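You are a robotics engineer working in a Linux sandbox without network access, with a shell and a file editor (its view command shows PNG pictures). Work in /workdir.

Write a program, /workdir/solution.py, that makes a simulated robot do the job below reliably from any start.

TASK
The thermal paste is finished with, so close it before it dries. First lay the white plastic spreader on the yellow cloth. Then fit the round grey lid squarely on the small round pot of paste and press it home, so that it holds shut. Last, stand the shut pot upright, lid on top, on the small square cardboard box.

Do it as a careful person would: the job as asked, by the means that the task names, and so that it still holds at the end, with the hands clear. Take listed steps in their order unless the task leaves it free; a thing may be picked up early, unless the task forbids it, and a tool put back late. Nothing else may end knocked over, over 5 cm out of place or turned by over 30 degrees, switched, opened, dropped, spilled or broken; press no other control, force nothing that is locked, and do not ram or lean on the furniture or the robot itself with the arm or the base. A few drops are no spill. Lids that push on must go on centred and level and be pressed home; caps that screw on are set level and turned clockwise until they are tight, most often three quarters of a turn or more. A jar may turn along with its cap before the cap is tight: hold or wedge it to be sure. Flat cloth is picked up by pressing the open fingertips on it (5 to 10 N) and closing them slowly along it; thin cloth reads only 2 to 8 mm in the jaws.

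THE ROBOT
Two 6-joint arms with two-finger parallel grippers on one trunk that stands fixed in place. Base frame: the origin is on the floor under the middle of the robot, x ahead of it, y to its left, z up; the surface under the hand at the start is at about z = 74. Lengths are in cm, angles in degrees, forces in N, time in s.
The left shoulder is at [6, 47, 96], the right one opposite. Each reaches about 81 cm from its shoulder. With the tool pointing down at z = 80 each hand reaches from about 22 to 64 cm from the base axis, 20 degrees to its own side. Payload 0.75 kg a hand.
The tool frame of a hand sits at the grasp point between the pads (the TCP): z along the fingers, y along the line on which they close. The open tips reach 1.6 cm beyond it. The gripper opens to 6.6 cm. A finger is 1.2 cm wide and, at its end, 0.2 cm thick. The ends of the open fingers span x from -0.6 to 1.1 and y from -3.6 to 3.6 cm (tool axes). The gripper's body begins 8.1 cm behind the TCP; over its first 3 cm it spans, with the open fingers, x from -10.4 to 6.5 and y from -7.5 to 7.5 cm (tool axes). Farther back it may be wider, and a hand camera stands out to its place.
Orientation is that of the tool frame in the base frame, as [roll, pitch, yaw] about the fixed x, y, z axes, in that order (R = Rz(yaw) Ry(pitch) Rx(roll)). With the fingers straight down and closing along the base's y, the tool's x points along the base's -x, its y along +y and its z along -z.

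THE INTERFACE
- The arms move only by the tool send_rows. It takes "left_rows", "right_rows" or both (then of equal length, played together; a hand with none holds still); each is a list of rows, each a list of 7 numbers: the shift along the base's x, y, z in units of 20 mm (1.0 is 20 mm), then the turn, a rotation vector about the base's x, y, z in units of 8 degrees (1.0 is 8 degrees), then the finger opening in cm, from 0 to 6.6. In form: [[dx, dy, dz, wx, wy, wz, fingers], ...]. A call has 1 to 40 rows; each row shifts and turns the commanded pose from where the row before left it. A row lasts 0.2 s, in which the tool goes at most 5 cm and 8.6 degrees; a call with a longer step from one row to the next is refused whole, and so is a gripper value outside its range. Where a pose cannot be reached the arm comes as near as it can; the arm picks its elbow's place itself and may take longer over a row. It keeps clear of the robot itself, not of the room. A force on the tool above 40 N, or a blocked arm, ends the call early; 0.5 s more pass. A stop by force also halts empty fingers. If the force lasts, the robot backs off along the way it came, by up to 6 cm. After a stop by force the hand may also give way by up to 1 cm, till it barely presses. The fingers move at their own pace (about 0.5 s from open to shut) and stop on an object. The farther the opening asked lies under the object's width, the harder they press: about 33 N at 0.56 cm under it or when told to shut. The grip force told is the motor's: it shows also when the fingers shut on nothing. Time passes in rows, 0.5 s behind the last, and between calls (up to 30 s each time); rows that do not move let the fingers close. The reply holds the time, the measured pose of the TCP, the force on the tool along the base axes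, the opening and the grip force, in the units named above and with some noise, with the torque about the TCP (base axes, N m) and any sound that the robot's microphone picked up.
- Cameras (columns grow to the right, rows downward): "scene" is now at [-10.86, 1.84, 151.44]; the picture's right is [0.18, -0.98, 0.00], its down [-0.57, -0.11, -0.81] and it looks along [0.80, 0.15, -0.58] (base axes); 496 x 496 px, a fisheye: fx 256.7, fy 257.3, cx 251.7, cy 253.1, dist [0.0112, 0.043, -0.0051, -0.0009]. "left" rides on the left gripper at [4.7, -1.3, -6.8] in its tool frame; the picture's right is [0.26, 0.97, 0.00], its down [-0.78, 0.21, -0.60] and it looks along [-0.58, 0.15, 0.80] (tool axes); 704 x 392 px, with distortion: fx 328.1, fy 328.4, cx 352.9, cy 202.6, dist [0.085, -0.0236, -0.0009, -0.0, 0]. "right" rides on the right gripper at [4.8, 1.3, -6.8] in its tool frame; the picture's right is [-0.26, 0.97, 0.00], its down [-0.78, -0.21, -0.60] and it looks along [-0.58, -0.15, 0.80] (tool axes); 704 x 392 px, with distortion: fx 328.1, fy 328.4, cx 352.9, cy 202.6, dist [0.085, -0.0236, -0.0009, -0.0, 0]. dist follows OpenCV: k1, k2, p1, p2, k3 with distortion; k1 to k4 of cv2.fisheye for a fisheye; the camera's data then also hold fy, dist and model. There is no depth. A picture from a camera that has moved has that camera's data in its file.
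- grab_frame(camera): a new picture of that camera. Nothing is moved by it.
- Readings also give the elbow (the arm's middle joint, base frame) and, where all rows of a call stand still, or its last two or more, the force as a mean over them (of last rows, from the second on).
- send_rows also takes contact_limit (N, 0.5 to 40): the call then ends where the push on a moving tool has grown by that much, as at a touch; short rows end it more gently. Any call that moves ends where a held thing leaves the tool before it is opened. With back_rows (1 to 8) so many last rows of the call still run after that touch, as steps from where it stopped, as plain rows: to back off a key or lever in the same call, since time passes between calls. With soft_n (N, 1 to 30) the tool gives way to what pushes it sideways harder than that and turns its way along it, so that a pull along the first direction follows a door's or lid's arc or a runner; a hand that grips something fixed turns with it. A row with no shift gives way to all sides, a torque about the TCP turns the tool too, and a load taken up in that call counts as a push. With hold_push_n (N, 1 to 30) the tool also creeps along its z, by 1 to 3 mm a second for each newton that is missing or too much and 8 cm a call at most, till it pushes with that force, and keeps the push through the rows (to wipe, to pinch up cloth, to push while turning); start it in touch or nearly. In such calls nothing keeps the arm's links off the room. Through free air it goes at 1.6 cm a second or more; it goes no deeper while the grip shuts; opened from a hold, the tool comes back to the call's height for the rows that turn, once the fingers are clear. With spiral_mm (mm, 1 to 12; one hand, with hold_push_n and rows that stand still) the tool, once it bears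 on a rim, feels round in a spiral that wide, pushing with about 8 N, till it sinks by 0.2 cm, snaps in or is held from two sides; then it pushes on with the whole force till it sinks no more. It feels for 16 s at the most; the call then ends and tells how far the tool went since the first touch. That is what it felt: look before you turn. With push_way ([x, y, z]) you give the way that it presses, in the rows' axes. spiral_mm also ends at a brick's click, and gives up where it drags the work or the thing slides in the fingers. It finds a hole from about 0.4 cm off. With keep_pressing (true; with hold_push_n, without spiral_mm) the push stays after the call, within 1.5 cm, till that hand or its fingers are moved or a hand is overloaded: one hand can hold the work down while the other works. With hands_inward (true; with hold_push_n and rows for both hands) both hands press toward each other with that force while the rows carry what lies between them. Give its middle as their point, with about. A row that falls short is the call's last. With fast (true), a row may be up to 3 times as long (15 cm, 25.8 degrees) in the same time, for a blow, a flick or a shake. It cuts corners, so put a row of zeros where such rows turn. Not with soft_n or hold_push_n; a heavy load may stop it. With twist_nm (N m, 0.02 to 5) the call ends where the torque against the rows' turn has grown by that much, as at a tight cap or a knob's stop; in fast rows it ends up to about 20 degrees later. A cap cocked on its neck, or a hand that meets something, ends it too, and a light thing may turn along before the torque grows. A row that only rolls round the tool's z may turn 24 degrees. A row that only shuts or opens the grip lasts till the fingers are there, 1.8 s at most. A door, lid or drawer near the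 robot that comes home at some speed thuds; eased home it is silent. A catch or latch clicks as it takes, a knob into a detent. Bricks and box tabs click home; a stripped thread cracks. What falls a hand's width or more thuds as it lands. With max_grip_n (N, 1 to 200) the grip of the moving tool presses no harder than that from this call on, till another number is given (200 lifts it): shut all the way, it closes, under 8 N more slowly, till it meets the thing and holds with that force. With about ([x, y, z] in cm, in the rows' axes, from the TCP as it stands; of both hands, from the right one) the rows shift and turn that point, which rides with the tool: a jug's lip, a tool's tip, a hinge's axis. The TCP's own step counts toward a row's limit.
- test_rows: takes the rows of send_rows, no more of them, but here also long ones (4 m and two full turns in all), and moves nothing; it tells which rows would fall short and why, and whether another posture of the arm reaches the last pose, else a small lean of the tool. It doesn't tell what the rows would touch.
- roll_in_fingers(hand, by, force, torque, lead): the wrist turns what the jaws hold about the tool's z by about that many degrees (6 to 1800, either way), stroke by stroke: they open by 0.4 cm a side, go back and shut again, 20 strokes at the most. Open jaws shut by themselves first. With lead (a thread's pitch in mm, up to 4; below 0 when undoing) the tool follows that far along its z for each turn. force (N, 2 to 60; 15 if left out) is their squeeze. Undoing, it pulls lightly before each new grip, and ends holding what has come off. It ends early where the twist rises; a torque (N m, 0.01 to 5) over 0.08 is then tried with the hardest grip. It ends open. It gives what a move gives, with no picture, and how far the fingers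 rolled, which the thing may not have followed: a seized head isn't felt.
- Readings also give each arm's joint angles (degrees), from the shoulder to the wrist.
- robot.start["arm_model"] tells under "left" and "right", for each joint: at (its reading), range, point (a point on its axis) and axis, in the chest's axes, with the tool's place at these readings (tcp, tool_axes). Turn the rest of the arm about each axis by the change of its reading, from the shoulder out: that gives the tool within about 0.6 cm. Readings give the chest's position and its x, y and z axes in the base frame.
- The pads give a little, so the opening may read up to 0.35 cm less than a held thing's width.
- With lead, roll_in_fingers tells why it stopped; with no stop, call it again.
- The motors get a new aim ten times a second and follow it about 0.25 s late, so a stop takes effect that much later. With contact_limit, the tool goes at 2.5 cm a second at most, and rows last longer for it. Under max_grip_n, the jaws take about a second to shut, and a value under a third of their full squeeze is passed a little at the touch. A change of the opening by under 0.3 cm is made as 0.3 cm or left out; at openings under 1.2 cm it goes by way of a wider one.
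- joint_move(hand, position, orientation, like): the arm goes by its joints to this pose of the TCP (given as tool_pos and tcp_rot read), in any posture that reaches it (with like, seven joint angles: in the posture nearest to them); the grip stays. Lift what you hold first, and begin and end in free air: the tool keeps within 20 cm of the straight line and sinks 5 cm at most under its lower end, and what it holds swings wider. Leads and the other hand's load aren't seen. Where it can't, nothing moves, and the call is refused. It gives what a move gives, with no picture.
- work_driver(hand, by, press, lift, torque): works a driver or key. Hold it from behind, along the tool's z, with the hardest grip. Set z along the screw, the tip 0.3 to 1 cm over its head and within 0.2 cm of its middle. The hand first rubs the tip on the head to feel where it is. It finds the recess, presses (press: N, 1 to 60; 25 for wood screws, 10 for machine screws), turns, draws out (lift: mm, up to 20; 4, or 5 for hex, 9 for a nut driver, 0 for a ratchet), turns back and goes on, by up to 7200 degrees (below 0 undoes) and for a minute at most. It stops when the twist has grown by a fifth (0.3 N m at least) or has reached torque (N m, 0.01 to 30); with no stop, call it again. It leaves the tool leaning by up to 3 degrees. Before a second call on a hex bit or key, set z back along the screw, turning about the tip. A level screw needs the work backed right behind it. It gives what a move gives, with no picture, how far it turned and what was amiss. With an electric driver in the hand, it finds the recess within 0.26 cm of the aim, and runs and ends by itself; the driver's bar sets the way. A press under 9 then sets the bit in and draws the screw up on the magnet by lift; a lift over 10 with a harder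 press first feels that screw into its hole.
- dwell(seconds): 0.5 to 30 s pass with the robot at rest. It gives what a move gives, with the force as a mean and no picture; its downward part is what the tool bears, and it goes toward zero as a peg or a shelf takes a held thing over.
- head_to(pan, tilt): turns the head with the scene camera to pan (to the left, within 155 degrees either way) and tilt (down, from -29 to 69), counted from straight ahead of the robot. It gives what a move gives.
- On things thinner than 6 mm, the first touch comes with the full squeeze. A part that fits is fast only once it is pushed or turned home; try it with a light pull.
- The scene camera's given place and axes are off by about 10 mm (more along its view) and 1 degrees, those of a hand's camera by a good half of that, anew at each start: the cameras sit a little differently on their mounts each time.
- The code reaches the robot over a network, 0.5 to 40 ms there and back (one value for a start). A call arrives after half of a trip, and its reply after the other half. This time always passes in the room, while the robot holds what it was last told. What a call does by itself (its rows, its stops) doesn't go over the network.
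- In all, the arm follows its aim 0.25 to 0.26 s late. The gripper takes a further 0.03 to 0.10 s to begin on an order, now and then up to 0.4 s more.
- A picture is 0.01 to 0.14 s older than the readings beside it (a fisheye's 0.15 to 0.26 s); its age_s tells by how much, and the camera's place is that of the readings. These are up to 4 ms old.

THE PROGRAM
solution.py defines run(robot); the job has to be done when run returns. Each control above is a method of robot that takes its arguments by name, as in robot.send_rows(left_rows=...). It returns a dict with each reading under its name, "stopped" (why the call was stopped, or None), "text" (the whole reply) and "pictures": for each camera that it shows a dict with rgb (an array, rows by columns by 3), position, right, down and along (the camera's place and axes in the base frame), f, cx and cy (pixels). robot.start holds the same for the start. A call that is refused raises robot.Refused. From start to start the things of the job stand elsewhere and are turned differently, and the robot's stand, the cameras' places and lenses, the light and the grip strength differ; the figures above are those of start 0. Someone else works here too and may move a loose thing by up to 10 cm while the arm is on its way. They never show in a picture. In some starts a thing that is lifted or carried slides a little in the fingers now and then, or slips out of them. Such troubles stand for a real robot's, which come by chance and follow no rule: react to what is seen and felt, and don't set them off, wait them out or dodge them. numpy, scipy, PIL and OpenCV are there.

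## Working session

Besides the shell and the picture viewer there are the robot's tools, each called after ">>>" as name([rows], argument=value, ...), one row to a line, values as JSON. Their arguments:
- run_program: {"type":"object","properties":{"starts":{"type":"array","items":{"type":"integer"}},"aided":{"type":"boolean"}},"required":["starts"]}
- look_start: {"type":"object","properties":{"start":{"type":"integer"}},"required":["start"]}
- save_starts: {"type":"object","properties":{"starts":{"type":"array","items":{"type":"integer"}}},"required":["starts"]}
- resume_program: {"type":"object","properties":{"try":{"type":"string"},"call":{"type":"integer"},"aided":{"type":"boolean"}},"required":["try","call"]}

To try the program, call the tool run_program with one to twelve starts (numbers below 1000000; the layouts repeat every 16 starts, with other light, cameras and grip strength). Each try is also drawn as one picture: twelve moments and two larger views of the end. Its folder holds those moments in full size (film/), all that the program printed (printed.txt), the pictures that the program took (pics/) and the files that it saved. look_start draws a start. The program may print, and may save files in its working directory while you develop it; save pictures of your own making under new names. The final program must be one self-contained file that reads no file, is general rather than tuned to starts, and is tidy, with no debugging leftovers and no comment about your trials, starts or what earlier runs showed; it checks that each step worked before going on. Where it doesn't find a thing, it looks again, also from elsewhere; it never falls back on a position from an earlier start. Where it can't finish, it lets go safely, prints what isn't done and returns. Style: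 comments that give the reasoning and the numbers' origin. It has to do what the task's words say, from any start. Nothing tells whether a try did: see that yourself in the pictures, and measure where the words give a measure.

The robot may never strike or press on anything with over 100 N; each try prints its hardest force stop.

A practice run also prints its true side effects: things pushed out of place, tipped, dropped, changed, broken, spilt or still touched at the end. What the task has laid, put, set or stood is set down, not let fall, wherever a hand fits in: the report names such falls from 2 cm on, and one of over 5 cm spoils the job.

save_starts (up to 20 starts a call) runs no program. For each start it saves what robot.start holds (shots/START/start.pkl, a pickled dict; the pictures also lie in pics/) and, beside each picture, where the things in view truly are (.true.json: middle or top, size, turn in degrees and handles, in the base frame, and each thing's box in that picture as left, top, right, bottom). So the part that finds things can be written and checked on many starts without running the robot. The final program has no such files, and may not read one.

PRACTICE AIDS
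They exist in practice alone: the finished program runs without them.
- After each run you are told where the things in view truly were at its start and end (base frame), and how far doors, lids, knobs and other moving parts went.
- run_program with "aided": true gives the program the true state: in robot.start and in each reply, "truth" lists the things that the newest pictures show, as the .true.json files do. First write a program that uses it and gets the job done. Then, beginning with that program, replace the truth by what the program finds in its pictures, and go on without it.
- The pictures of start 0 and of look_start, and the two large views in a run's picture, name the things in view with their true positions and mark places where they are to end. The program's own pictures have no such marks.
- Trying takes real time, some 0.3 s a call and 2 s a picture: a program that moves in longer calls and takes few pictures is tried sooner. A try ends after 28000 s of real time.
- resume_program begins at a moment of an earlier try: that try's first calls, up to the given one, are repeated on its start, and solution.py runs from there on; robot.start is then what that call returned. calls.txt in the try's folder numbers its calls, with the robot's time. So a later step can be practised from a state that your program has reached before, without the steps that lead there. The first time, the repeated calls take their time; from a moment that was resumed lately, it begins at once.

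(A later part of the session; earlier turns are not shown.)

View /workdir/pics/m.png

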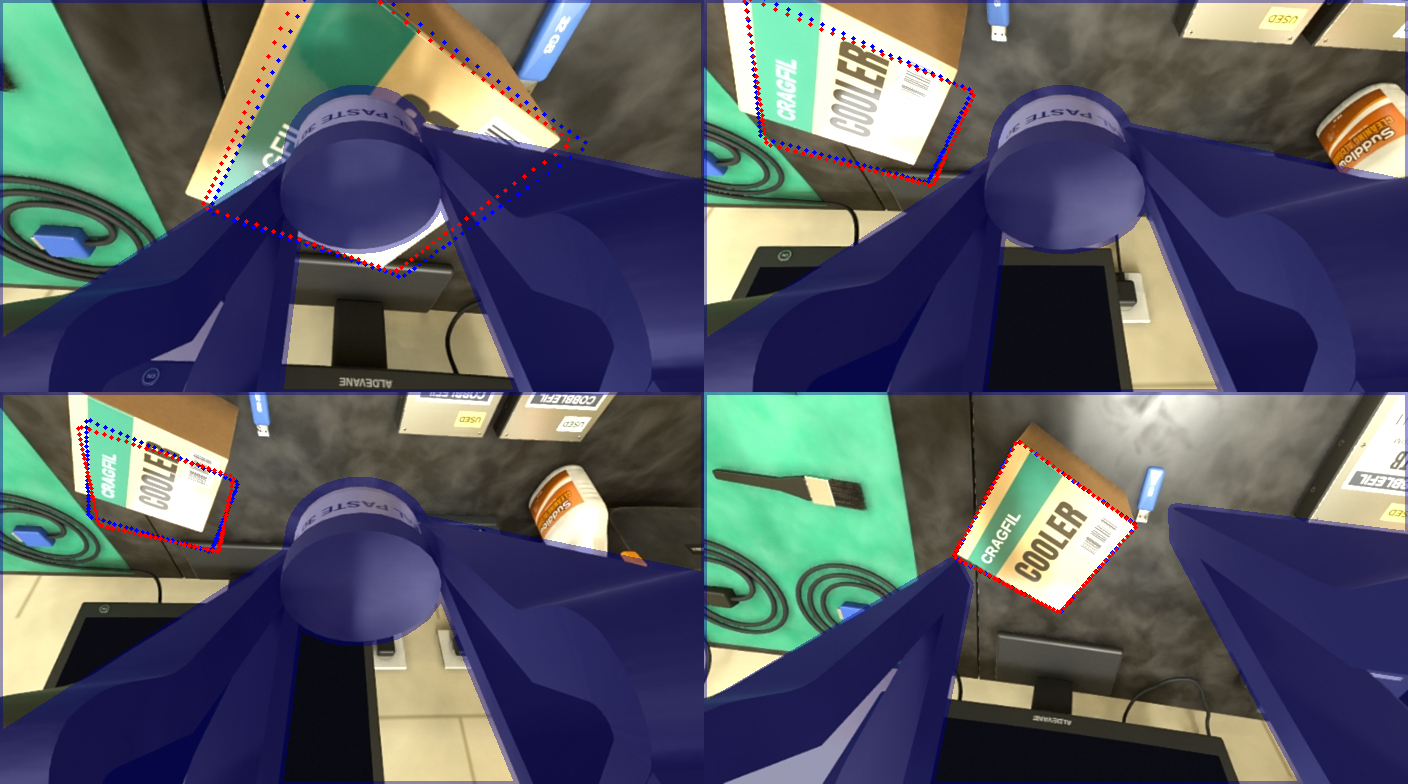

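```bash
cd /workdir && wc -l src/* && cat src/a_base.py && cat src/e_job.py
```

```text
   83 src/a_base.py
  259 src/b_vision.py
  237 src/c_find.py
  198 src/d_arm.py
  558 src/e_job.py
   41 src/z_dbg.py
 1376 total
"""Put the spreader on the cloth, shut the pot of paste and stand it on the box.

Lengths are in cm, angles in degrees, forces in N; places are in the base frame unless said otherwise.

The right arm does all the work. Its soft joints stick and jump by a millimetre or two and its readings
are some millimetres off, so every thing is measured against the fingertips in the hand camera's picture
just before it is touched, heights are found by touch, and the lid is centred by its own skirt.
"""
import copy
from contextlib import suppress
from dataclasses import dataclass

import cv2
import numpy as np
from scipy.optimize import least_squares
from scipy.spatial.transform import Rotation

UP = np.array([0.0, 0.0, 1.0])
TABLE = 74.0                                    # height of the desk, from the task
SHOULDER = np.array([6.0, -47.0, 96.0])         # the right one, from the task
TIP = 1.6                                       # the fingertips reach this far beyond the TCP
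WORK_AREA = np.array([[15.0, -55.0], [84.0, 28.0]])     # the part of the desk about the right arm's reach

# Measured sizes of the things. The radii are the mean ones of their faceted outlines.
LID_RADIUS, LID_HEIGHT = 2.09, 0.7
POT_RADIUS, POT_BORE, POT_HEIGHT = 1.91, 1.72, 2.0
SHUT_HEIGHT = 2.15                              # pot and lid, when the lid is home
BOX_SIDE, BOX_HEIGHT = 12.0, 9.0
CLOTH_SIDE = 15.5
# The round things, and how high their tops stand over the desk. "shut" is the pot with the lid on it.
ROUND = {"lid": LID_HEIGHT, "pot": POT_HEIGHT, "shut": SHUT_HEIGHT, "stood": BOX_HEIGHT + SHUT_HEIGHT}
SPREADER_SHAPE = np.array([[-4.1, -0.4], [1.9, -0.4], [1.9, -0.8], [4.1, -0.8],
                           [4.1, 0.8], [1.9, 0.8], [1.9, 0.4], [-4.1, 0.4]])


class Trouble(Exception):
    """A step did not go as planned; it is worth trying again from a fresh look."""


def turn(vector):
    return Rotation.from_rotvec(vector, degrees=True).as_matrix()


def turn_vector(rotation):
    return Rotation.from_matrix(rotation).as_rotvec(degrees=True)


def turn_onto(a, b):
    """The shortest rotation that takes direction a to direction b."""
    return Rotation.align_vectors([b], [a])[0].as_matrix()


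def unit(v):
    return v / np.linalg.norm(v, axis=-1, keepdims=True)


def slant(normal):
    return np.degrees(np.arccos(np.clip(normal[2], -1, 1)))


def heading(yaw):
    return turn([0, 0, yaw])[:, 0]


def bearing(place):
    """The yaw of the upright plane in which the right arm works when its hand is at this place."""
    return np.degrees(np.arctan2(place[1] - SHOULDER[1], place[0] - SHOULDER[0]))


def yaw_of(axes):
    """The yaw across which a tool with these axes closes."""
    return np.degrees(np.arctan2(-axes[0, 1], axes[1, 1]))


def pointing(yaw, lean=0.0):
    """Tool axes with the fingers down, leant so that they point towards yaw; they close across yaw."""
    return turn([0, 0, yaw]) @ turn([0, -lean, 0]) @ np.diag([-1.0, 1.0, -1.0])


def at_height(place, z):
    return np.array([place[0], place[1], z])


# ---------------------------------------------------------------------------------------------- the job

NAMES = {"cloth": "cloth", "spreader": "spreader", "box": "box", "lid": "lid", "pot": "pot", "shut": "pot", "stood": "pot"}
POTS = ("pot", "shut", "stood")         # the ways in which the pot may be met
CROOKED = 7.0           # a lid that seems tilted by more than the tool can be off (6 degrees) lies askew
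HOOK_TILT = 10.0        # the lid's low side then dips by its skirt's depth, 0.35 cm, before the rest meets the rim
HOOK_OUT = 0.45         # how far out the lid comes down: more than the wrist's largest jump, 0.3 cm
HOOK_DEPTH = 0.38       # how far under the rim the skirt's low side goes: 0.2 cm of rounded rim, and a grip on the wall
HOOK_TOW = 0.4          # how far the skirt tows the pot, which draws it into line sideways too


def hand_points(opening):
    """Points about 2 cm apart on the fingers and on the first of the gripper's body (from the task), in tool axes."""
    points = []
    for back in np.arange(0, 10, 1.6):
        for hand in (-1, 1):
            a, b, c, d = finger_corners(opening, hand, back)
            points += [p + (q - p) * t for p, q in ((a, b), (b, d), (d, c)) for t in (0, 0.33, 0.67, 1)]
    points = np.clip(points, [-11, -7.5, -9], [7, 7.5, 2])
    return np.vstack([points, np.mgrid[-10.4:6.5:9j, -7.5:7.5:8j, -11.1:-8.1:2j].reshape(3, -1).T])


def viewpoint(place, axes, distance, angle=24.0, aside=6.0):
    """The TCP from which the hand camera has place at this distance, so many degrees up and to the left
    of the tool's axis. At 24 and 6 degrees a thing shows whole, just above the gap between the fingertips."""
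    camera = np.array([4.7, 1.3, -6.8])         # in tool axes, from the task
    ray = unit(np.array([*-np.tan(np.radians([angle, aside])), 1]))
    tcp = place - axes @ (camera + distance * ray)
    return np.maximum(tcp, [25, -np.inf, -np.inf])      # nearer than this the hand meets the robot's stand


def round_grasp(sight, axes, depth):
    """The TCP that has the middle of the lid's wall on the tool's axis and the tips depth cm under the lid's top."""
    wall = sight.top - LID_HEIGHT / 2 * sight.normal
    return wall + axes[:, 2] * ((depth - LID_HEIGHT / 2) / -axes[2, 2] - TIP)


@dataclass
class Hold:
    """What the fingers hold. Its top, normal and yaw count from the tool; origin tells where and as what it was taken."""
    kind: str
    top: np.ndarray
    normal: np.ndarray
    yaw: float
    width: float
    lean: float
    origin: tuple


class Job:
    def __init__(self, robot):
        self.robot, self.arm = robot, Arm(robot, "right")
        self.eye = HandCamera(robot, self.arm)
        self.scene = self.view = None           # the latest pictures from the head and from the hand
        self.known = {}                         # the latest Sight of each thing that is not in the hand
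        self.held = self.lid_rest = None        # a Hold, and where the lid last lay on the desk
        self.hook_depth, self.regrips = HOOK_DEPTH, 0
        self.ready = self.laid = self.pressed = self.snapped = self.stood = False

    # ---- getting about

    def axes(self):
        return self.eye.tilt @ self.arm.axes

    def go(self, place, axes=None, **how):
        self.arm.move(place, self.arm.axes if axes is None else self.eye.tilt.T @ axes, **how)

    def feel_down(self, place, axes, beyond):
        return self.arm.feel_down(place, self.eye.tilt.T @ axes, beyond)

    def room(self, place, axes, opening, spare=()):
        """The least distance from the hand and its load to the box and the pot, taken as blocks, but for those to spare."""
        points, least = hand_points(opening), 10.0
        if self.held:
            # The load counts as if it had slid down to the fingers' ends.
            reach, hang = (LID_RADIUS, ROUND[self.held.kind]) if self.held.kind in ROUND else (4.7, 0.5)
            points = np.vstack([points, circle((TIP + hang) * UP, UP, reach, count=12)[:, :3]])
        points = place + points @ axes.T
        for kind, half in (("box", BOX_SIDE / 2), *((kind, LID_RADIUS) for kind in POTS)):
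            if kind in self.known and kind not in spare:
                local = (points - self.known[kind].top) @ turn([0, 0, self.known[kind].yaw])
                least = min(least, np.c_[abs(local[:, :2]) - half, local[:, 2]].max(1).min())
        return least

    def travel(self, place, axes):
        """Go up, across and down, no higher than it takes: what slips then falls but little."""
        start, was = self.arm.place, self.axes()
        rotation = turn_vector(axes @ was.T)
        margin = min(1.5, *(self.room(*end, self.arm.opening) - 0.1 for end in ((start, was), (place, axes))))
        # At the lowest, the fingertips and what they hold pass a centimetre over the pot and the disks.
        for cruise in TABLE + TIP + np.array([3.8, 5.5, 7, 9, 11, 13, 15]):
            a, b = (at_height(end, max(cruise, end[2])) for end in (start, place))
            way = [(a + t * (b - a), turn(t * rotation) @ was) for t in np.linspace(0, 1, 20)]
            if "box" in self.known and min(self.room(*pose, self.arm.opening) for pose in way) > margin:
                break
        if np.linalg.norm((place - start)[:2]) > 2.5 or np.linalg.norm(rotation) > 20:
            if a[2] > start[2] + 0.3:
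                self.go(a, stride=1.5, rests=0)
            if b[2] > place[2] + 0.3:
                self.go(b, axes, rests=0)
        self.go(place, axes, stride=2.0 if self.held else 3.0)

    def rise(self, height):
        self.go(self.arm.place + height * UP, stride=1.0)

    def choose(self, poses, opening, spare=()):
        """The first of these poses (TCP, axes, ...) that the arm reaches with room to spare, else the roomiest."""
        fair = []
        for pose in poses:
            if all(self.arm.chain.reaches(pose[0] + up * UP, pose[1]) for up in (0, 3)):
                room = min(self.room(pose[0] + up * UP, pose[1], opening, spare) for up in (0, 3, 6))
                # The robot keeps its commands clear of its stand, and they lead the hand by up to a centimetre.
                if room > 0.4 and self.arm.body_allows(pose[0] - [1.0, 0, 1.0], pose[1]):
                    fair.append((room, pose))
                    if room > 1.5:
                        break
        if not fair:
            raise Trouble("there is no way for the hand to get there")
        room, pose = max(fair, key=lambda entry: entry[0])
        dbg('choose', pose[0], turn_vector(pose[1] @ pointing(0).T), pose[2:], 'room', room)  #DBG
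        return pose

    # ---- looking

    def look(self):
        """A picture from the hand; what the hand holds is masked, and measured anew if it is round."""
        view = self.view = self.eye.look()
        held = self.held
        if held:
            top, normal = view.tcp + view.tool @ held.top, view.tool @ held.normal
            if held.kind == "spreader":
                yaw = yaw_of(view.tool)
                view.hide(np.vstack([patch(Sight(top + up * UP, UP, yaw), [-5, 5], [-1.2, 1.2]) for up in (-0.7, 0.3)]))
                return view
            sight = held_lid(view, Sight(top, normal))
            dbg('  held', held.kind, view.tool.T @ (sight.top - view.tcp), np.degrees(view.tool.T @ sight.normal)[:2], 's', sight.support, sight.shown, 'w', self.arm.opening, true('lid'))  #DBG
            if sight.support > 0.6:
                top, normal = sight.top, sight.normal
                held.top, held.normal = view.tool.T @ (top - view.tcp), view.tool.T @ normal
            view.held = Sight(top, normal)
            view.hide(np.vstack([circle(top - depth * normal, normal, LID_RADIUS)[:, :3] for depth in (0, ROUND[held.kind])]))
        return view

    def note(self, view, kind, sight):
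        if kind in ("lid", "pot"):
            sight = self.eye.level_by(view, sight)
        if kind in POTS:
            self.known = {other: seen for other, seen in self.known.items() if other not in POTS}
        self.known[kind] = sight
        dbg('  saw', kind, sight.top, 'yaw %.0f slant %.1f s %.2f' % (sight.yaw, slant(sight.normal), sight.support), 'tilt', turn_vector(self.eye.tilt), true(kind))  #DBG
        return sight

    def survey(self):
        """The head camera's picture, with the right arm drawn out of its way."""
        self.travel(np.array([30.0, -50.0, 104.0]), pointing(0))
        self.robot.head_to(pan=-15, tilt=55)
        self.robot.dwell(seconds=0.5)           # the fisheye's picture is up to 0.26 s old
        self.scene = View(self.robot.grab_frame(camera="scene")["pictures"]["scene"])
        keep(self.scene, None)  #DBG

    def places_to_look(self, kinds):
        """Pairs (place, distance): where it last was, where the head camera suggests, then all over the desk."""
        near = 30 if kinds[0] in ("cloth", "box") else 19
        last = [self.known[kind] for kind in kinds if kind in self.known] or likely_places(self.scene, kinds[0])
        for sight in last[:1]:
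            yield sight.top, near
            yield sight.top, near + 11
        self.survey()
        for kind in kinds:
            for sight in likely_places(self.scene, kind)[:2]:
                yield sight.top, near
        for x, y in ((35, -30), (35, -14), (35, 2), (50, -5), (52, -22), (52, -38), (66, -22), (66, -38)):
            yield np.array([x, y, TABLE + BOX_HEIGHT * ("box" in kinds)], float), 32

    def find(self, *kinds):
        """Look for a thing, which may be met as any of these kinds, until the hand camera shows it."""
        for place, distance in self.places_to_look(kinds):
            # What the hand holds fills the picture's middle, so the search then uses its left.
            poses = [(viewpoint(place, axes, distance, 13, 35) if self.held else viewpoint(place, axes, distance), axes)
                     for axes in (pointing(bearing(place), lean) for lean in (0, 10, 20, 30, 40, 50))]
            poses = [pose for pose in poses if self.arm.chain.reaches(*pose) and self.room(*pose, 6.6) > 2]
            if poses:
                self.travel(*poses[0])
                view = self.look()
                for kind in kinds:
                    sight = recognise(view, kind, place)
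                    if sight:
                        return self.note(view, kind, sight)
                dbg('  no', kinds, 'at', place, true(kinds[0]))  #DBG
        raise Trouble(f"the {NAMES[kinds[0]]} was not found")

    def check(self, kind, tolerance=1.5):
        """Measure a thing again from where the hand is; Trouble if it is no longer where it was."""
        view, was = self.look(), self.known[kind]
        sight = (kind != "cloth" and sharpen(view, kind, was)) or recognise(view, kind, was.top)
        if sight:
            sight = self.note(view, kind, sight)
        if not sight or np.linalg.norm((sight.top - was.top)[:2]) > tolerance:
            dbg('  check failed', kind, true(kind))  #DBG
            raise Trouble(f"the {NAMES[kind]} is not where it was")
        return sight

    # ---- taking and leaving

    def shut_on(self, kind, width, lean):
        """Shut the fingers on a thing and lift it clear."""
        sight, place, axes = self.known[kind], self.arm.place, self.axes()
        self.arm.grip(0)
        dbg(' gripped', kind, self.arm.opening, self.arm.place, true(kind))  #DBG
        if abs(self.arm.opening - width) > 0.35:            # the pads give by up to 0.35 cm
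            raise Trouble(f"the fingers missed the {NAMES[kind]}")
        top = axes.T @ (sight.top - place) * [1, 0, 1]      # shutting centres it between the fingers
        del self.known[kind]
        self.held = Hold("shut" if kind == "stood" else kind, top, axes.T @ sight.normal, sight.yaw - yaw_of(axes),
< truncated lines 306-365 >
...rue

    def cloth_landing(self, lean, short):
        """The pose that lays the spreader so many cm short of the cloth's middle."""
        middle = self.known["cloth"].top
        return at_height(middle - short * heading(bearing(middle)), TABLE + 0.2 + TIP), pointing(bearing(middle), lean)

    def lies_on_cloth(self, spreader):
        dbg('around', cloth_beside(self.view, spreader, np.arange(-3.5, 3.6)), true('cloth'))  #DBG
        return cloth_beside(self.view, spreader, np.arange(-3.5, 3.6)) > 0.8

    def take_spreader(self):
        def grasp(sight, flip, lean, along):
            return sight.top + along * heading(sight.yaw) + (TIP - 0.3) * UP, pointing(sight.yaw + flip, lean)

        spreader = self.find("spreader")
        if self.lies_on_cloth(spreader):
            self.laid = True
            return
        # It is laid with the lean that it was taken with, so that lean has to reach over the cloth.
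        landings = {lean: self.cloth_landing(lean, 1) for lean in (10, 15, 0, 20, 30)}
        leans = [lean for lean, (place, axes) in landings.items() if self.arm.chain.reaches(place + 3 * UP, axes)]
        # It balances 0.6 cm from its middle, towards the handle's end. Fingers that shut on the cloth would pinch it up.
        stations = sorted((-0.6, 0.8, -2.0, -3.3), key=lambda along: cloth_beside(self.view, spreader, along))
        ahead = 0 if np.cos(np.radians(spreader.yaw - bearing(spreader.top))) > 0 else 180
        ways = [(flip, lean, along) for along in stations for flip in (ahead, ahead + 180) for lean in leans]
        place, axes, way = self.choose([(*grasp(spreader, *way), way) for way in ways], 2.8)
        self.travel(place + 5 * UP, axes)
        self.go(grasp(self.check("spreader"), *way)[0] + 2 * UP, axes)
        place, axes = grasp(self.check("spreader"), *way)
        self.arm.grip(2.8)
        self.feel_down(place, axes, 1.0)
        self.shut_on("spreader", 0.7, way[1])

    def lay_spreader(self):
        place, axes = self.cloth_landing(self.held.lean, 7)
        self.travel(place + 6 * UP, axes)
        try:
            self.check("cloth", 3.0)
        except Trouble:
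            self.find("cloth")
        place, axes = self.choose([self.cloth_landing(self.held.lean, short) for short in (0, 1, 2, 3)], 1.0)
        self.travel(place + 2 * UP, axes)
        if not self.feel_down(place, axes, 1.0):
            raise Trouble("the cloth was not felt")
        self.rise(0.15)                         # off the cloth, or the opening fingers would ruck it
        self.let_go("spreader")
        # From close by the cloth fills the picture and so does not glare; the white spreader then shows on it.
        self.rise(1.5)
        self.laid = self.lies_on_cloth(self.check("spreader", 3.0))

    def tend_pot(self):
        """Look at the pot and do what its state calls for."""
        sight = self.find(*POTS)
        if "pot" in self.known:
            self.pressed = self.snapped = False
            self.take_lid()
        elif "shut" in self.known and not self.pressed and slant(sight.normal) < CROOKED:
            self.press_lid()
        else:
            self.take_pot()

    def take_round(self, kind, leans, depth):
        """Take the lid, by itself or on the pot, with the fingertips depth cm under its top."""
        def plan(sight):
            ways = [(pointing(bearing(sight.top) + hand * yaw, lean), lean)
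                    for yaw in range(0, 151, 30) for hand in (1, -1) for lean in leans]
            # A tilted lid is taken across its level diameter; steps of 30 degrees come within 9 of that.
            poses = [(round_grasp(sight, axes, depth), axes, lean) for axes, lean in ways if abs(axes[:, 1] @ sight.normal) < 0.16]
            return self.choose(poses, 5.8, [kind, "box"] if kind == "stood" else [kind])

        place, axes, lean = plan(self.known[kind])
        self.travel(place + (depth + 2.5) * UP, axes)
        sight = self.check(kind)
        if abs(axes[:, 1] @ sight.normal) > 0.2:
            place, axes, lean = plan(sight)
            self.travel(place + (depth + 2.5) * UP, axes)
            sight = self.check(kind)
        # Of a tilted lid, one side stands higher than the middle.
        self.go(round_grasp(sight, axes, depth) + (depth + 0.5 + np.hypot(*sight.normal[:2])) * UP, axes)
        place = round_grasp(self.check(kind), axes, depth)
        self.arm.fingers = 5.8
        if place[2] - TIP < TABLE + 0.9 and kind == "lid":
            self.feel_down(place, axes, 0.6)
        else:
            self.go(place + 0.4 * UP, axes, stride=0.6)
            self.go(place, axes, stride=0.6)
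            self.arm.relax()
        self.shut_on(kind, 2 * LID_RADIUS - 0.1, lean)

    def take_lid(self):
        # The pot's height is measured best from close by, while no lid hides it.
        axes = pointing(bearing(self.known["pot"].top), 5)
        self.travel(viewpoint(self.known["pot"].top, axes, 13), axes)
        self.check("pot")
        self.lid_rest = self.find("lid").top
        self.take_round("lid", (15, 10, 25), 0.6)

    def lay_lid_aside(self):
        """Set the lid down where it last lay, but a lid's width from the pot, so that it can be taken anew."""
        pot = self.known["pot"].top
        away = (self.lid_rest - pot) * [1, 1, 0]
        rest = at_height(pot + unit(away) * max(np.linalg.norm(away), 4 * LID_RADIUS), TABLE + LID_HEIGHT)
        ways = [pointing(bearing(rest), lean) for lean in range(-20, 36, 5)]
        ways.sort(key=lambda axes: slant(axes @ self.held.normal))
        place, axes = self.choose([(rest - axes @ self.held.top, axes) for axes in ways], 5.8)
        self.travel(place + 2.5 * UP, axes)
        self.feel_down(place + 1.0 * UP, axes, 2.0)
        self.let_go("lid")

    def seat_lid(self):
        """Get the lid's skirt over the pot's rim.

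        The skirt clears the pot by about 0.6 mm, which is less than the wrist's jumps. So the lid is brought down
        tilted and too far out, until its low far side hangs behind the pot, and is then drawn in. The skirt catches
        the light pot and tows it into its own middle, and the lid, let go, drops level.
        """
        self.look()
        pot = self.known.get("pot") or self.find("pot")
        out = heading(bearing(pot.top))
        side = np.cross(UP, out)
        tilted = turn(HOOK_TILT * side) @ UP

        def goal(height):
            """The middle of the lid's top when the low side of its skirt is this high over the rim."""
            skirt = pot.top + HOOK_OUT * out + (height + POT_RADIUS * np.sin(np.radians(HOOK_TILT))) * UP
            return skirt + LID_HEIGHT * tilted

        def look_below(guess):
            view = self.look()
            sight = seek_round(view, "pot", guess, (0.5, 0.5, 0.1, 0.3))
            dbg('  pot below', sight.top, 's', sight.support, sight.shown, 'lid off', (view.held.top - goal(0) + pot.top - sight.top) @ np.array([out, side, UP]).T, 'tilt', turn_vector(turn_onto(UP, view.held.normal)) @ np.array([out, side, UP]).T, true('pot'), true('lid'))  #DBG
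            return view, Sight(sight.top, UP) if sight.support > 0.6 and sight.shown > 12 else None

        for height, move in ((2.2, self.travel), (1.0, self.go)):
            # The camera sees past the lid to the pot only while the lid faces away from it, as when it was taken.
            if not 0 < np.degrees(-self.held.normal[0]) < 32 or abs(self.held.normal[1]) > 0.15 or abs(self.held.top[0]) > 1.2:
                self.lay_lid_aside()
                raise Trouble("the lid sat crooked in the fingers")
            axes = pointing(bearing(pot.top), 5)
            axes = turn_onto(axes @ self.held.normal, tilted) @ axes
            move(goal(height) - axes @ self.held.top, axes)
            view, pot = look_below(pot)
            if not pot:
                self.find("pot")
                raise Trouble("the pot was not under the lid")
        for height in (0.3, -self.hook_depth):
            place = view.tcp + goal(height) - view.held.top
            for _ in range(8):
                self.arm.inch(np.maximum(place, [-np.inf, -np.inf, self.arm.place[2] - 0.3]))
                miss = place - self.arm.place
                if miss[2] > -0.07 and (height < 0 or abs(miss @ side) < 0.04 and abs(miss @ out) < 0.15):
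                    break
            view, pot = look_below(pot)
            if not pot or np.linalg.norm(view.held.top - goal(height)) > 0.45:
                raise Trouble("the lid did not come down at the pot's rim")
        self.known["pot"] = pot
        place = self.arm.place - ((view.held.top - goal(0)) @ out + HOOK_OUT + HOOK_TOW) * out
        for _ in range(3):
            self.arm.inch(place, slop=(1, 1, 0.15))
            if (self.arm.place - place) @ out < 0.15:
                break
        view, pot = look_below(Sight(pot.top - HOOK_TOW * out, UP))
        if pot and np.linalg.norm((view.held.top - LID_HEIGHT * view.held.normal - pot.top)[:2]) > 0.25:
            self.hook_depth = min(self.hook_depth + 0.12, HOOK_DEPTH + 0.25)
            raise Trouble("the lid's skirt did not catch the pot")
        del self.known["pot"]
        self.let_go("shut")
        self.pressed = self.snapped = False
        dbg('released', true('pot'), true('lid'))  #DBG

    def press_lid(self):
        """Press on the lid with the two fingertips, 2 cm apart so that they keep it level, until it snaps."""
        lid = self.known["shut"]
        ways = [pointing(bearing(lid.top) + yaw, lean) for lean in (0, 8) for yaw in (0, 45, -45, 90, -90)]
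        place, axes = self.choose([(lid.top - TIP * axes[:, 2], axes) for axes in ways], 2.0, ["shut"])
        self.travel(place + 2.5 * UP, axes)
        lid = self.check("shut")
        if slant(lid.normal) > CROOKED:
            self.pressed = True
            raise Trouble("the lid lies crooked on the pot")
        place = lid.top - TIP * axes[:, 2]
        self.arm.fingers = 2.0
        self.go(place + 0.8 * UP, axes)
        self.arm.heard.clear()
        if not self.feel_down(place, axes, 0.6):
            raise Trouble("the lid was not felt")

        def snapped():
            return any("snap" in line for line in self.arm.heard)

        # A lid takes up to 25 N, and friction adds up to 9 N to the reading; at 40 N the robot would stop.
        self.arm.press(35, snapped)
        self.pressed, self.snapped = True, snapped()
        self.rise(2.0)
        self.arm.fingers = 6.6
        dbg('pressed', self.arm.heard, true('pot'), true('lid'))  #DBG

    def box_landing(self, short):
        """Where the lid's top comes when the pot stands so many cm short of the box's middle."""
        middle = self.known["box"].top
        return Sight(middle - short * heading(bearing(middle)) + SHUT_HEIGHT * UP, UP)

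    def take_pot(self):
        """Lift the pot by its lid, which also tries whether the lid holds."""
        kind = "shut" if "shut" in self.known else "stood"
        pot = self.known[kind]
        # A lid that may have to be fitted again is taken by the fingers' very ends, which then stay over the rim.
        depth = SHUT_HEIGHT - 0.4 if self.snapped else 0.6

        def reaches_box(lean):
            axes = pointing(bearing(self.known["box"].top), lean)
            return self.arm.chain.reaches(round_grasp(self.box_landing(1.5), axes, depth) + 2.5 * UP, axes)

        # It stays upright if it is set down with the lean that it was taken with.
        least = next((lean for lean in range(0, 45, 5) if reaches_box(lean)), 45)
        self.take_round(kind, sorted(range(0, 45, 5), key=lambda lean: abs(lean - max(least, 10) - 1)), depth)
        self.rise(1.5)
        self.held.kind = "lid"
        view = self.look()
        left = recognise(view, "pot", pot.top)
        dbg('  left behind?', left, foot_shows(view, view.held), true('pot'), true('lid'))  #DBG
        if left:
            self.note(view, "pot", left)
        if left or not (self.snapped or slant(pot.normal) < CROOKED and foot_shows(view, view.held)):
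            raise Trouble("the lid came off the pot")
        self.held.kind, self.snapped = "shut", True
        # A pot that hangs by the fingers' very ends is set down and taken afresh, before the high way to the box.
        if self.held.top[2] > TIP - 0.9 and self.regrips < 3:
            self.regrips += 1
            self.put_back()

    def stand_pot(self):
        def landing(short, extra_lean):
            lid = self.box_landing(short)
            axes = pointing(bearing(lid.top), self.held.lean)
            axes = turn_onto(axes @ self.held.normal, UP) @ axes
            axes = turn(-extra_lean * np.cross(UP, heading(bearing(lid.top)))) @ axes
            return lid.top + POT_RADIUS * np.sin(np.radians(extra_lean)) * UP - axes @ self.held.top, axes

        # The pot stands wholly on the box up to 4 cm from its middle, and is so squat that it rights itself from a tilt.
        ways = [(short, extra_lean) for extra_lean in (0, 5, 10, 20, 30) for short in (0, 1, 2, 2.5)]
        place, axes = self.choose([landing(*way) for way in ways], 4.2, spare=["box"])
        self.travel(place - 4 * heading(bearing(place)) + 3.5 * UP, axes)
        try:
            self.check("box")
        except Trouble:
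            self.find("box")
        place, axes = self.choose([landing(*way) for way in ways], 4.2, spare=["box"])
        self.travel(place + 1.8 * UP, axes)
        if not self.feel_down(place + 0.3 * UP, axes, 1.5):
            raise Trouble("the box was not felt")
        dbg('on box', true('pot'), true('lid'))  #DBG
        self.let_go("stood")
        lid, box = self.find("stood"), self.known["box"]
        offset = (lid.top - box.top) @ turn([0, 0, box.yaw])
        dbg('final', offset, slant(lid.normal), lid.support, true('pot'), true('lid'), true('box'))  #DBG
        if abs(offset[:2]).max() > BOX_SIDE / 2 - POT_RADIUS or slant(lid.normal) > 2 * CROOKED:
            raise Trouble("the pot does not stand squarely on the box")
        self.stood = True


def run(robot):
    job, troubles, tries = Job(robot), (Trouble, robot.Refused), {}
    while step := job.next_step():
        tries[step] = tries.get(step, 0) + 1
        # The pot is tended three times when all goes well, and each other step is taken once.
        if tries[step] > (16 if step == job.tend_pot else 6):
            break
        try:
            dbg('==', step.__name__)  #DBG
            step()
        except troubles as trouble:
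            print(f"Trying again, since {trouble}.")
            dbg('TROUBLE', trouble)  #DBG
            with suppress(*troubles):
                job.recover()
    if job.stood:
        print("Done.")
        return
    with suppress(*troubles):
        if job.held:
            job.put_back()
    lacks = [(job.laid, "the spreader is not on the cloth"), (job.snapped, "the pot is not shut"), (False, "the pot is not on the box")]
    print("Not done: " + "; ".join(lack for done, lack in lacks if not done) + ".")
```

```bash
cd /workdir && cat src/d_arm.py && cat src/z_dbg.py && cat build.sh && cat dev/ed.py dev/sum.sh dev/log.sh
```

```text
# ---------------------------------------------------------------------------------------------- moving

JOINTS = [0, 1, 3, 4, 5, 6]                     # of the seven in the readings; the third is fixed
WAIST, LIFT, WRIST = 0, 1, 4                    # among the six: turn about the upright, shoulder, wrist pitch
# Measured on these arms: how far a joint's command leads before its friction lets go (degrees), and its
# stiffness (N m per degree). The leads differ with posture and are corrected after each move.
FRICTION_LEAD = np.array([0.12, 1.1, 0.45, 0.2, 0.3, 0.2])
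STIFFNESS = np.array([1.0, 4.6, 4.0, 0.2, 0.65, 0.2])


class Chain:
    """An arm's kinematics, from the model that the robot gives."""

    def __init__(self, start, side):
        model, chest = start["arm_model"][side], np.array(start["chest position"])
        self.rest, self.limits = np.array(model["at"])[JOINTS], np.array(model["range"])[JOINTS]
        self.points, self.axes = np.array(model["point"])[JOINTS] + chest, unit(np.array(model["axis"])[JOINTS])
        self.tcp = np.array(model["tcp"]) + chest
        self.tool = Rotation.from_matrix(np.array(model["tool_axes"]).T).as_matrix()

    def forward(self, joints):
        """The TCP, the tool's axes, and the Jacobian (cm and radians per radian)."""
        rotation, shift, axes, points = np.eye(3), np.zeros(3), [], []
        for axis, point, own in zip(self.axes, self.points, turn(self.axes * (joints - self.rest)[:, None])):
            axes.append(rotation @ axis)
            points.append(rotation @ point + shift)
            shift, rotation = shift + rotation @ (point - own @ point), rotation @ own
        tcp = rotation @ self.tcp + shift
        return tcp, rotation @ self.tool, np.vstack([np.cross(axes, tcp - points).T, np.transpose(axes)])

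    def pose(self, joints):
        return self.forward(joints)[:2]

    def inverse(self, place, axes, joints):
        """The joints for a pose, near the given ones. The damping keeps a straight wrist or arm from flailing."""
        joints = np.array(joints, float)
        weight = np.array([1, 1, 1, 20, 20, 20])            # a radian counts as the 20 cm from wrist to TCP
        for _ in range(40):
            tcp, tool, jacobian = self.forward(joints)
            jacobian = jacobian * weight[:, None]
            miss = np.r_[place - tcp, np.radians(turn_vector(axes @ tool.T))] * weight
            step = np.degrees(np.linalg.solve(jacobian.T @ jacobian + 0.5 * np.eye(6), jacobian.T @ miss))
            joints += step * 20 / max(20, abs(step).max())
            if abs(step).max() < 2e-3:
                break
        return joints

    def reaches(self, place, axes):
        """Whether the pose is in reach with the elbow still bent and the wrist clear of its singular straight."""
        spin = (yaw_of(axes) - bearing(place) + 180) % 360 - 180
        joints = self.inverse(place, axes, [bearing(place), 20, 100, 0, 45, -spin])
        inside = (joints > self.limits[:, 0] + 10).all() and (joints < self.limits[:, 1] - 10).all()
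        return inside and joints[2] > 22 and abs(joints[WRIST]) > 7 and np.linalg.norm(self.pose(joints)[0] - place) < 0.1


class Arm:
    """One arm. The rows are worked out in joint space, so that each joint's friction can be allowed for."""

    def __init__(self, robot, side):
        self.robot, self.side, self.chain = robot, side, Chain(robot.start, side)
        self.heard = []
        self.take(robot.start)
        self.command, self.fingers = (self.place, self.axes), 6.6
        self.lead = {1: FRICTION_LEAD.copy(), -1: -FRICTION_LEAD}

    def take(self, reply):
        side = self.side
        self.place, self.opening = np.array(reply[side + "_tool_pos"]), reply[side + "_grip_width"]
        self.axes = Rotation.from_euler("xyz", reply[side + "_tcp_rot"], degrees=True).as_matrix()
        self.force = np.array(reply.get(side + "_mean force", reply[side + "_wrist_force"]))
        # The pose is read more finely than the joint angles are.
        self.joints = self.chain.inverse(self.place, self.axes, np.array(reply[side + "_joint angles"])[JOINTS])
        self.heard += [line for line in reply["text"].splitlines() if line.startswith("heard")]
        see(self, reply)  #DBG

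    def present_lead(self):
        return self.chain.inverse(*self.command, self.joints) - self.joints

    def slack(self):
        """The lead at which no joint is about to move."""
        return (self.lead[1] + self.lead[-1]) / 2

    def row(self, start, end, parts=1):
        shift, rotation = end[0] - start[0], turn_vector(end[1] @ start[1].T)
        return [float(v) for v in (*(shift / 2 / parts), *(rotation / 8 / parts), self.fingers)]

    def send(self, poses, rests=1):
        """Command these poses in turn, then rest. A call that the robot stops raises Trouble."""
        rows = []
        for pose in poses:
            whole = self.row(self.command, pose)
            # A row may go 5 cm and 8.6 degrees.
            parts = int(np.ceil(max(np.linalg.norm(whole[:3]) / 2.45, np.linalg.norm(whole[3:6]) / 1.05, 1)))
            rows += [self.row(self.command, pose, parts)] * parts
            self.command = pose
        rows += [[0.0] * 6 + [self.fingers]] * rests
        for first in range(0, len(rows), 40):
            reply = self.robot.send_rows(**{self.side + "_rows": rows[first:first + 40]})
            self.take(reply)
            if reply["stopped"]:
                self.command = (self.place, self.axes)
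                raise Trouble(reply["stopped"])

    def body_allows(self, place, axes):
        reply = self.robot.test_rows(**{self.side + "_rows": [self.row(self.command, (place, axes))]})
        return "fall short" not in reply["text"]

    def move(self, place, axes, stride=3.0, rests=2, feeling=False):
        """Go in a straight line, stride cm a row; each joint's command leads by what its friction takes."""
        shift, rotation = place - self.place, turn_vector(axes @ self.axes.T)
        count = int(np.ceil(max(np.linalg.norm(shift) / stride, np.linalg.norm(rotation) / 7, 1)))
        joints = turned_at = self.joints
        lead, way, poses = self.present_lead(), np.zeros(6), []
        for part in np.arange(1, count + 1) / count:
            joints = self.chain.inverse(self.place + part * shift, turn(part * rotation) @ self.axes, joints)
            moving = abs(joints - turned_at) > [0.03, 0.03, 0.03, 0.1, 0.08, 0.3]       # above the readings' noise
            way, turned_at = np.where(moving, np.sign(joints - turned_at), way), np.where(moving, joints, turned_at)
            lead = np.where(way > 0, self.lead[1], np.where(way < 0, self.lead[-1], lead))
            poses.append(self.chain.pose(joints + lead))
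        self.send(poses, rests)
        # A hand that has stayed above its aim may be resting on something, and then tells nothing of the friction.
        if not (feeling and self.place[2] > place[2] + 0.05):
            for joint, left in enumerate(self.present_lead()):
                if way[joint]:
                    # Part of a change is the arm's sag, which counts both ways. No friction changes by over a degree.
                    change = np.clip(left - self.lead[way[joint]][joint], -1, 1)
                    self.lead[way[joint]][joint] += change
                    self.lead[-way[joint]][joint] += 0.3 * change

    def inch(self, place, slop=(0.03, 0.08, 0.06)):
        """A step of millimetres by waist, shoulder and wrist alone, with the other joints slack.

        The shoulder only ever lowers the hand, since turning it back shakes the wrist loose. slop is the miss
        (sideways, in height, in reach) for which the joint that would mend it is left alone.
        """
        used = [WAIST, LIFT, WRIST]
        jacobian = np.radians(self.chain.forward(self.joints)[2][:3, used])
        miss = place - self.place
        wanted = np.linalg.solve(jacobian, miss)
        if wanted[1] * -jacobian[2, 1] < slop[1]:
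            wanted[[0, 2]], wanted[1] = np.linalg.solve(jacobian[:2, [0, 2]], miss[:2]), 0
        wanted[[0, 2]] *= (abs(wanted) * np.linalg.norm(jacobian, axis=0) > slop)[[0, 2]]
        step = np.zeros(6)
        step[used] = wanted
        half = (self.lead[1] - self.lead[-1]) / 2
        resting = np.clip(self.present_lead(), self.slack() - 0.4 * half, self.slack() + 0.4 * half)
        resting[LIFT] = min(self.present_lead()[LIFT], self.slack()[LIFT] + 0.7 * half[LIFT])
        goal = self.joints + step
        self.send([self.chain.pose(goal + np.where(step > 0, self.lead[1], np.where(step < 0, self.lead[-1], resting)))])
        for joint in used:
            if step[joint]:
                way = np.sign(step[joint])
                self.lead[way][joint] += np.clip(0.7 * (goal - self.joints)[joint], -0.3, 0.3)
                self.lead[-way][joint] = way * min(way * self.lead[-way][joint], way * self.lead[way][joint] - 0.05)
        dbg('   inch', miss, '->', place - self.place)  #DBG

    def feel_down(self, place, axes, beyond):
        """Sink towards place and up to beyond cm past it. True, and at rest, once something bears the hand.

        The force reading is mostly friction, but the height is read to 0.1 mm. After a first move, which takes up
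        the friction, the command only sinks: any correction would turn a joint back, and that makes the hand jump.
        The arm gives with 7 to 30 N for each cm, so two steps without progress press with up to 12 N.
        """
        self.move(at_height(place, min(self.place[2] - 0.3, place[2] + 0.7)), axes, stride=0.5, rests=1, feeling=True)
        heights = [np.inf, self.place[2]]
        while self.place[2] > place[2] - beyond:
            self.send([(self.command[0] - 0.19 * UP, self.command[1])])
            heights.append(self.place[2])
            dbg('   feel', self.place - place, 'z', self.place[2], self.force[2])  #DBG
            if heights[-3] - heights[-1] < 0.1 or heights[-2] - heights[-1] < 0.05 and self.force[2] > 17:
                self.relax()
                return True
        return False

    def relax(self):
        self.send([self.chain.pose(self.joints + self.slack())])

    def press(self, most, done):
        """Press straight down in steps of 3 N until done() or the reading reaches most.

        A command that simply lay lower would also push sideways, because the joints differ in stiffness; so each
        joint is wound up by just the torque that the force needs.
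        """
        joints = self.joints + self.slack()
        for step in range(20):
            if done() or self.force[2] > most:
                break
            jacobian = self.chain.forward(self.joints)[2][:3] / 100
            joints = joints + jacobian.T @ (-(9 if step == 0 else 3) * UP) / STIFFNESS
            self.send([self.chain.pose(joints)], rests=2)
            dbg('   press', self.place, self.force, self.heard)  #DBG
        self.relax()

    def grip(self, opening):
        self.fingers = opening
        self.send([], rests=6)                  # 0.5 s of travel, and up to 0.5 s before the fingers begin




import pickle, traceback
np.set_printoptions(precision=2, suppress=True, linewidth=200)
_f = open('dbg.txt', 'w'); _S = {'t': 0, 'truth': [], 'views': [], 'n': 0}
def dbg(*a):
    _f.write('%5.0f ' % _S['t'] + ' '.join('%.2f' % x if isinstance(x, float) else str(x) for x in a) + '\n'); _f.flush()
def see(arm, reply):
    _S['t'] = reply['clock']; _S['truth'] = reply.get('truth', [])
    for t in _S['truth']:
        if 'centre' not in t or t['name'].startswith('case screw'): continue
        o = _S.setdefault('last', {}).get(t['name']); _S['last'][t['name']] = t['centre']
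        if o is not None and np.linalg.norm(np.subtract(o, t['centre'])) > 1.0 and (arm.opening > 4.5 or np.linalg.norm(np.subtract(t['centre'], arm.place)) > 4):
            dbg('MOVED', t['name'], o, t['centre'], t.get('tilt'), 'tcp', arm.place)
    if arm.side == 'right' and getattr(arm, 'fingers', 1) == 0:
        for t in _S['truth']:
            if t['name'].startswith(('paste spreader', 'lid of')) and (np.linalg.norm(np.subtract(t['centre'], arm.place)) < 3.5 or t['name'] in _S.get('rel', {})):
                rel = arm.axes.T @ np.subtract(t['centre'], arm.place); o = _S.setdefault('rel', {}).setdefault(t['name'], rel)
                if np.linalg.norm((rel - o)[[2]]) > 0.3 or np.linalg.norm(rel - o) > 0.9:
                    dbg('SLID', t['name'], o, rel, t['centre'], t.get('tilt'), 'w', arm.opening); _S['rel'][t['name']] = rel
    elif arm.side == 'right': _S['rel'] = {}
    if reply.get('stopped'): dbg('STOP', reply['stopped'])
    for l in reply['text'].splitlines():
        if l.startswith('heard'): dbg('HEARD', l)
def true(kind):
    n = {'spreader': 'paste spreader', 'pot': 'pot of', 'lid': 'lid of', 'shut': 'lid of', 'stood': 'lid of', 'box': 'boxed', 'cloth': 'yellow lint'}[kind]
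    for t in _S['truth']:
        if t['name'].startswith(n): return 'T%s%s%s' % (kind, t['centre'], t.get('tilt', ''))
    return ''
def keep(view, eye):
    view.t = _S['t']; _S['views'].append(view); dbg('  pic', len(_S['views']) - 1)
def _pack(view):
    d = {k: v for k, v in vars(view).items() if k not in ('tone', 'rgb', 'held')}; d['rgb'] = view.rgb.astype(np.uint8); return d
_run = run
def run(robot):
    try: _run(robot)
    except Exception:
        dbg(traceback.format_exc()); raise
    finally:
        if KEEP: pickle.dump([_pack(v) for v in _S['views']], open('views.pkl', 'wb'))
KEEP = True
#!/bin/bash
cd /workdir
if [ "$1" = final ]; then cat src/[a-e]_*.py | grep -v '#DBG$' > solution.py; else cat src/[a-e]_*.py src/z_dbg.py $2 > solution.py; fi
python3 -m py_compile solution.py && wc -l solution.py
def sub(f,a,b,n=1):
    f='/workdir/src/'+{'a':'a_base','b':'b_vision','c':'c_find','d':'d_arm','e':'e_job','z':'z_dbg'}[f]+'.py'
    s=open(f).read(); assert s.count(a)==n,(f,a,s.count(a))
    open(f,'w').write(s.replace(a,b))
#!/bin/bash
# usage: sum.sh prefix : one-line digest of each run's log
for d in /workdir/runs/$1_*; do echo "## $(basename $d)"; grep -h "TROUBLE\|SLID\|MOVED\|STOP\|Traceback\|Error\|  no \|final\|HEARD heard: [^s]" $d/dbg.txt | cut -c1-${W:-150} | head -${N:-14}; done
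#!/bin/bash
# usage: log.sh run [extra grep -v pattern]
grep -v "  pic\| inch\| feel${2:+\\|$2}" /workdir/runs/$1/dbg.txt | cut -c1-${W:-210}
```

```bash
cd /workdir && sed -n 200,290p src/e_job.py
```

```text
            raise Trouble(f"the {NAMES[kind]} is not where it was")
        return sight

    # ---- taking and leaving

    def shut_on(self, kind, width, lean):
        """Shut the fingers on a thing and lift it clear."""
        sight, place, axes = self.known[kind], self.arm.place, self.axes()
        self.arm.grip(0)
        dbg(' gripped', kind, self.arm.opening, self.arm.place, true(kind))  #DBG
        if abs(self.arm.opening - width) > 0.35:            # the pads give by up to 0.35 cm
            raise Trouble(f"the fingers missed the {NAMES[kind]}")
        top = axes.T @ (sight.top - place) * [1, 0, 1]      # shutting centres it between the fingers
        del self.known[kind]
        self.held = Hold("shut" if kind == "stood" else kind, top, axes.T @ sight.normal, sight.yaw - yaw_of(axes),
                         self.arm.opening, lean, (place, axes, kind))
        self.rise(2.0)

    def let_go(self, kind):
        """Open just enough, so that the fingers sweep nothing aside, and lift off."""
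        self.known[kind] = Sight(self.arm.place + self.axes() @ self.held.top, UP, yaw_of(self.axes()) + self.held.yaw)
        self.held = None
        self.arm.grip(min(self.arm.opening + 1.4, 6.6))
        self.rise(3.0)
        self.arm.fingers = 6.6

    def recover(self):
        """After trouble: feel whether the hand still holds its thing, and lift it clear of whatever it touches."""
        self.arm.send([], rests=4)
        if self.held and self.arm.opening < self.held.width - 0.4:
            kind, self.held = self.held.kind, None
            self.known[kind] = Sight(at_height(self.arm.place, TABLE + ROUND.get(kind, 0.5)), UP)
        if not self.held and self.arm.fingers == 0:
            self.arm.grip(min(self.arm.opening + 1.4, 6.6))
        if self.arm.place[2] < TABLE + BOX_HEIGHT + 5:
            self.rise(2.0)
        if not self.held:
            self.arm.grip(6.6)

    def put_back(self):
        """Set what the hand holds down where it came from."""
        place, axes, kind = self.held.origin
        self.travel(place + 2.5 * UP, axes)
        self.feel_down(place + 1.5 * UP, axes, 3.0)
        self.let_go(kind if self.held.kind == "shut" else self.held.kind)

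    # ---- the steps

    def next_step(self):
        if self.held:
            return {"spreader": self.lay_spreader, "lid": self.seat_lid, "shut": self.stand_pot}[self.held.kind]
        if not self.ready:
            return self.prepare
        if not self.laid:
            return self.take_spreader
        return None if self.stood else self.tend_pot

    def prepare(self):
        """Clear the view, find the box, the only tall thing in the way, and calibrate the hand camera."""
        if self.scene is None:
            Arm(self.robot, "left").move(np.array([28.0, 38.0, 105.0]), pointing(0))
            self.survey()
        # The dark fingertips stand out against the cloth, which shows where the camera truly sits.
        cloth = self.find("cloth")
        poses = [pointing(bearing(cloth.top), lean) for lean in (15, 25, 35, 5)]
        self.travel(*self.choose([(viewpoint(cloth.top, axes, 15, 31), axes) for axes in poses], 6.6))
        shots = []
        for opening in (4.4, 2.0):
            self.arm.grip(opening)
            shots.append((self.eye.grab()[0], self.arm.opening))
        self.arm.grip(6.6)
        if not self.eye.calibrate(shots):
            raise Trouble("the fingertips did not show against the cloth")
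        self.find("box")
        self.ready = True

    def cloth_landing(self, lean, short):
        """The pose that lays the spreader so many cm short of the cloth's middle."""
        middle = self.known["cloth"].top
        return at_height(middle - short * heading(bearing(middle)), TABLE + 0.2 + TIP), pointing(bearing(middle), lean)

    def lies_on_cloth(self, spreader):
        dbg('around', cloth_beside(self.view, spreader, np.arange(-3.5, 3.6)), true('cloth'))  #DBG
        return cloth_beside(self.view, spreader, np.arange(-3.5, 3.6)) > 0.8

    def take_spreader(self):
        def grasp(sight, flip, lean, along):
            return sight.top + along * heading(sight.yaw) + (TIP - 0.3) * UP, pointing(sight.yaw + flip, lean)

        spreader = self.find("spreader")
        if self.lies_on_cloth(spreader):
```

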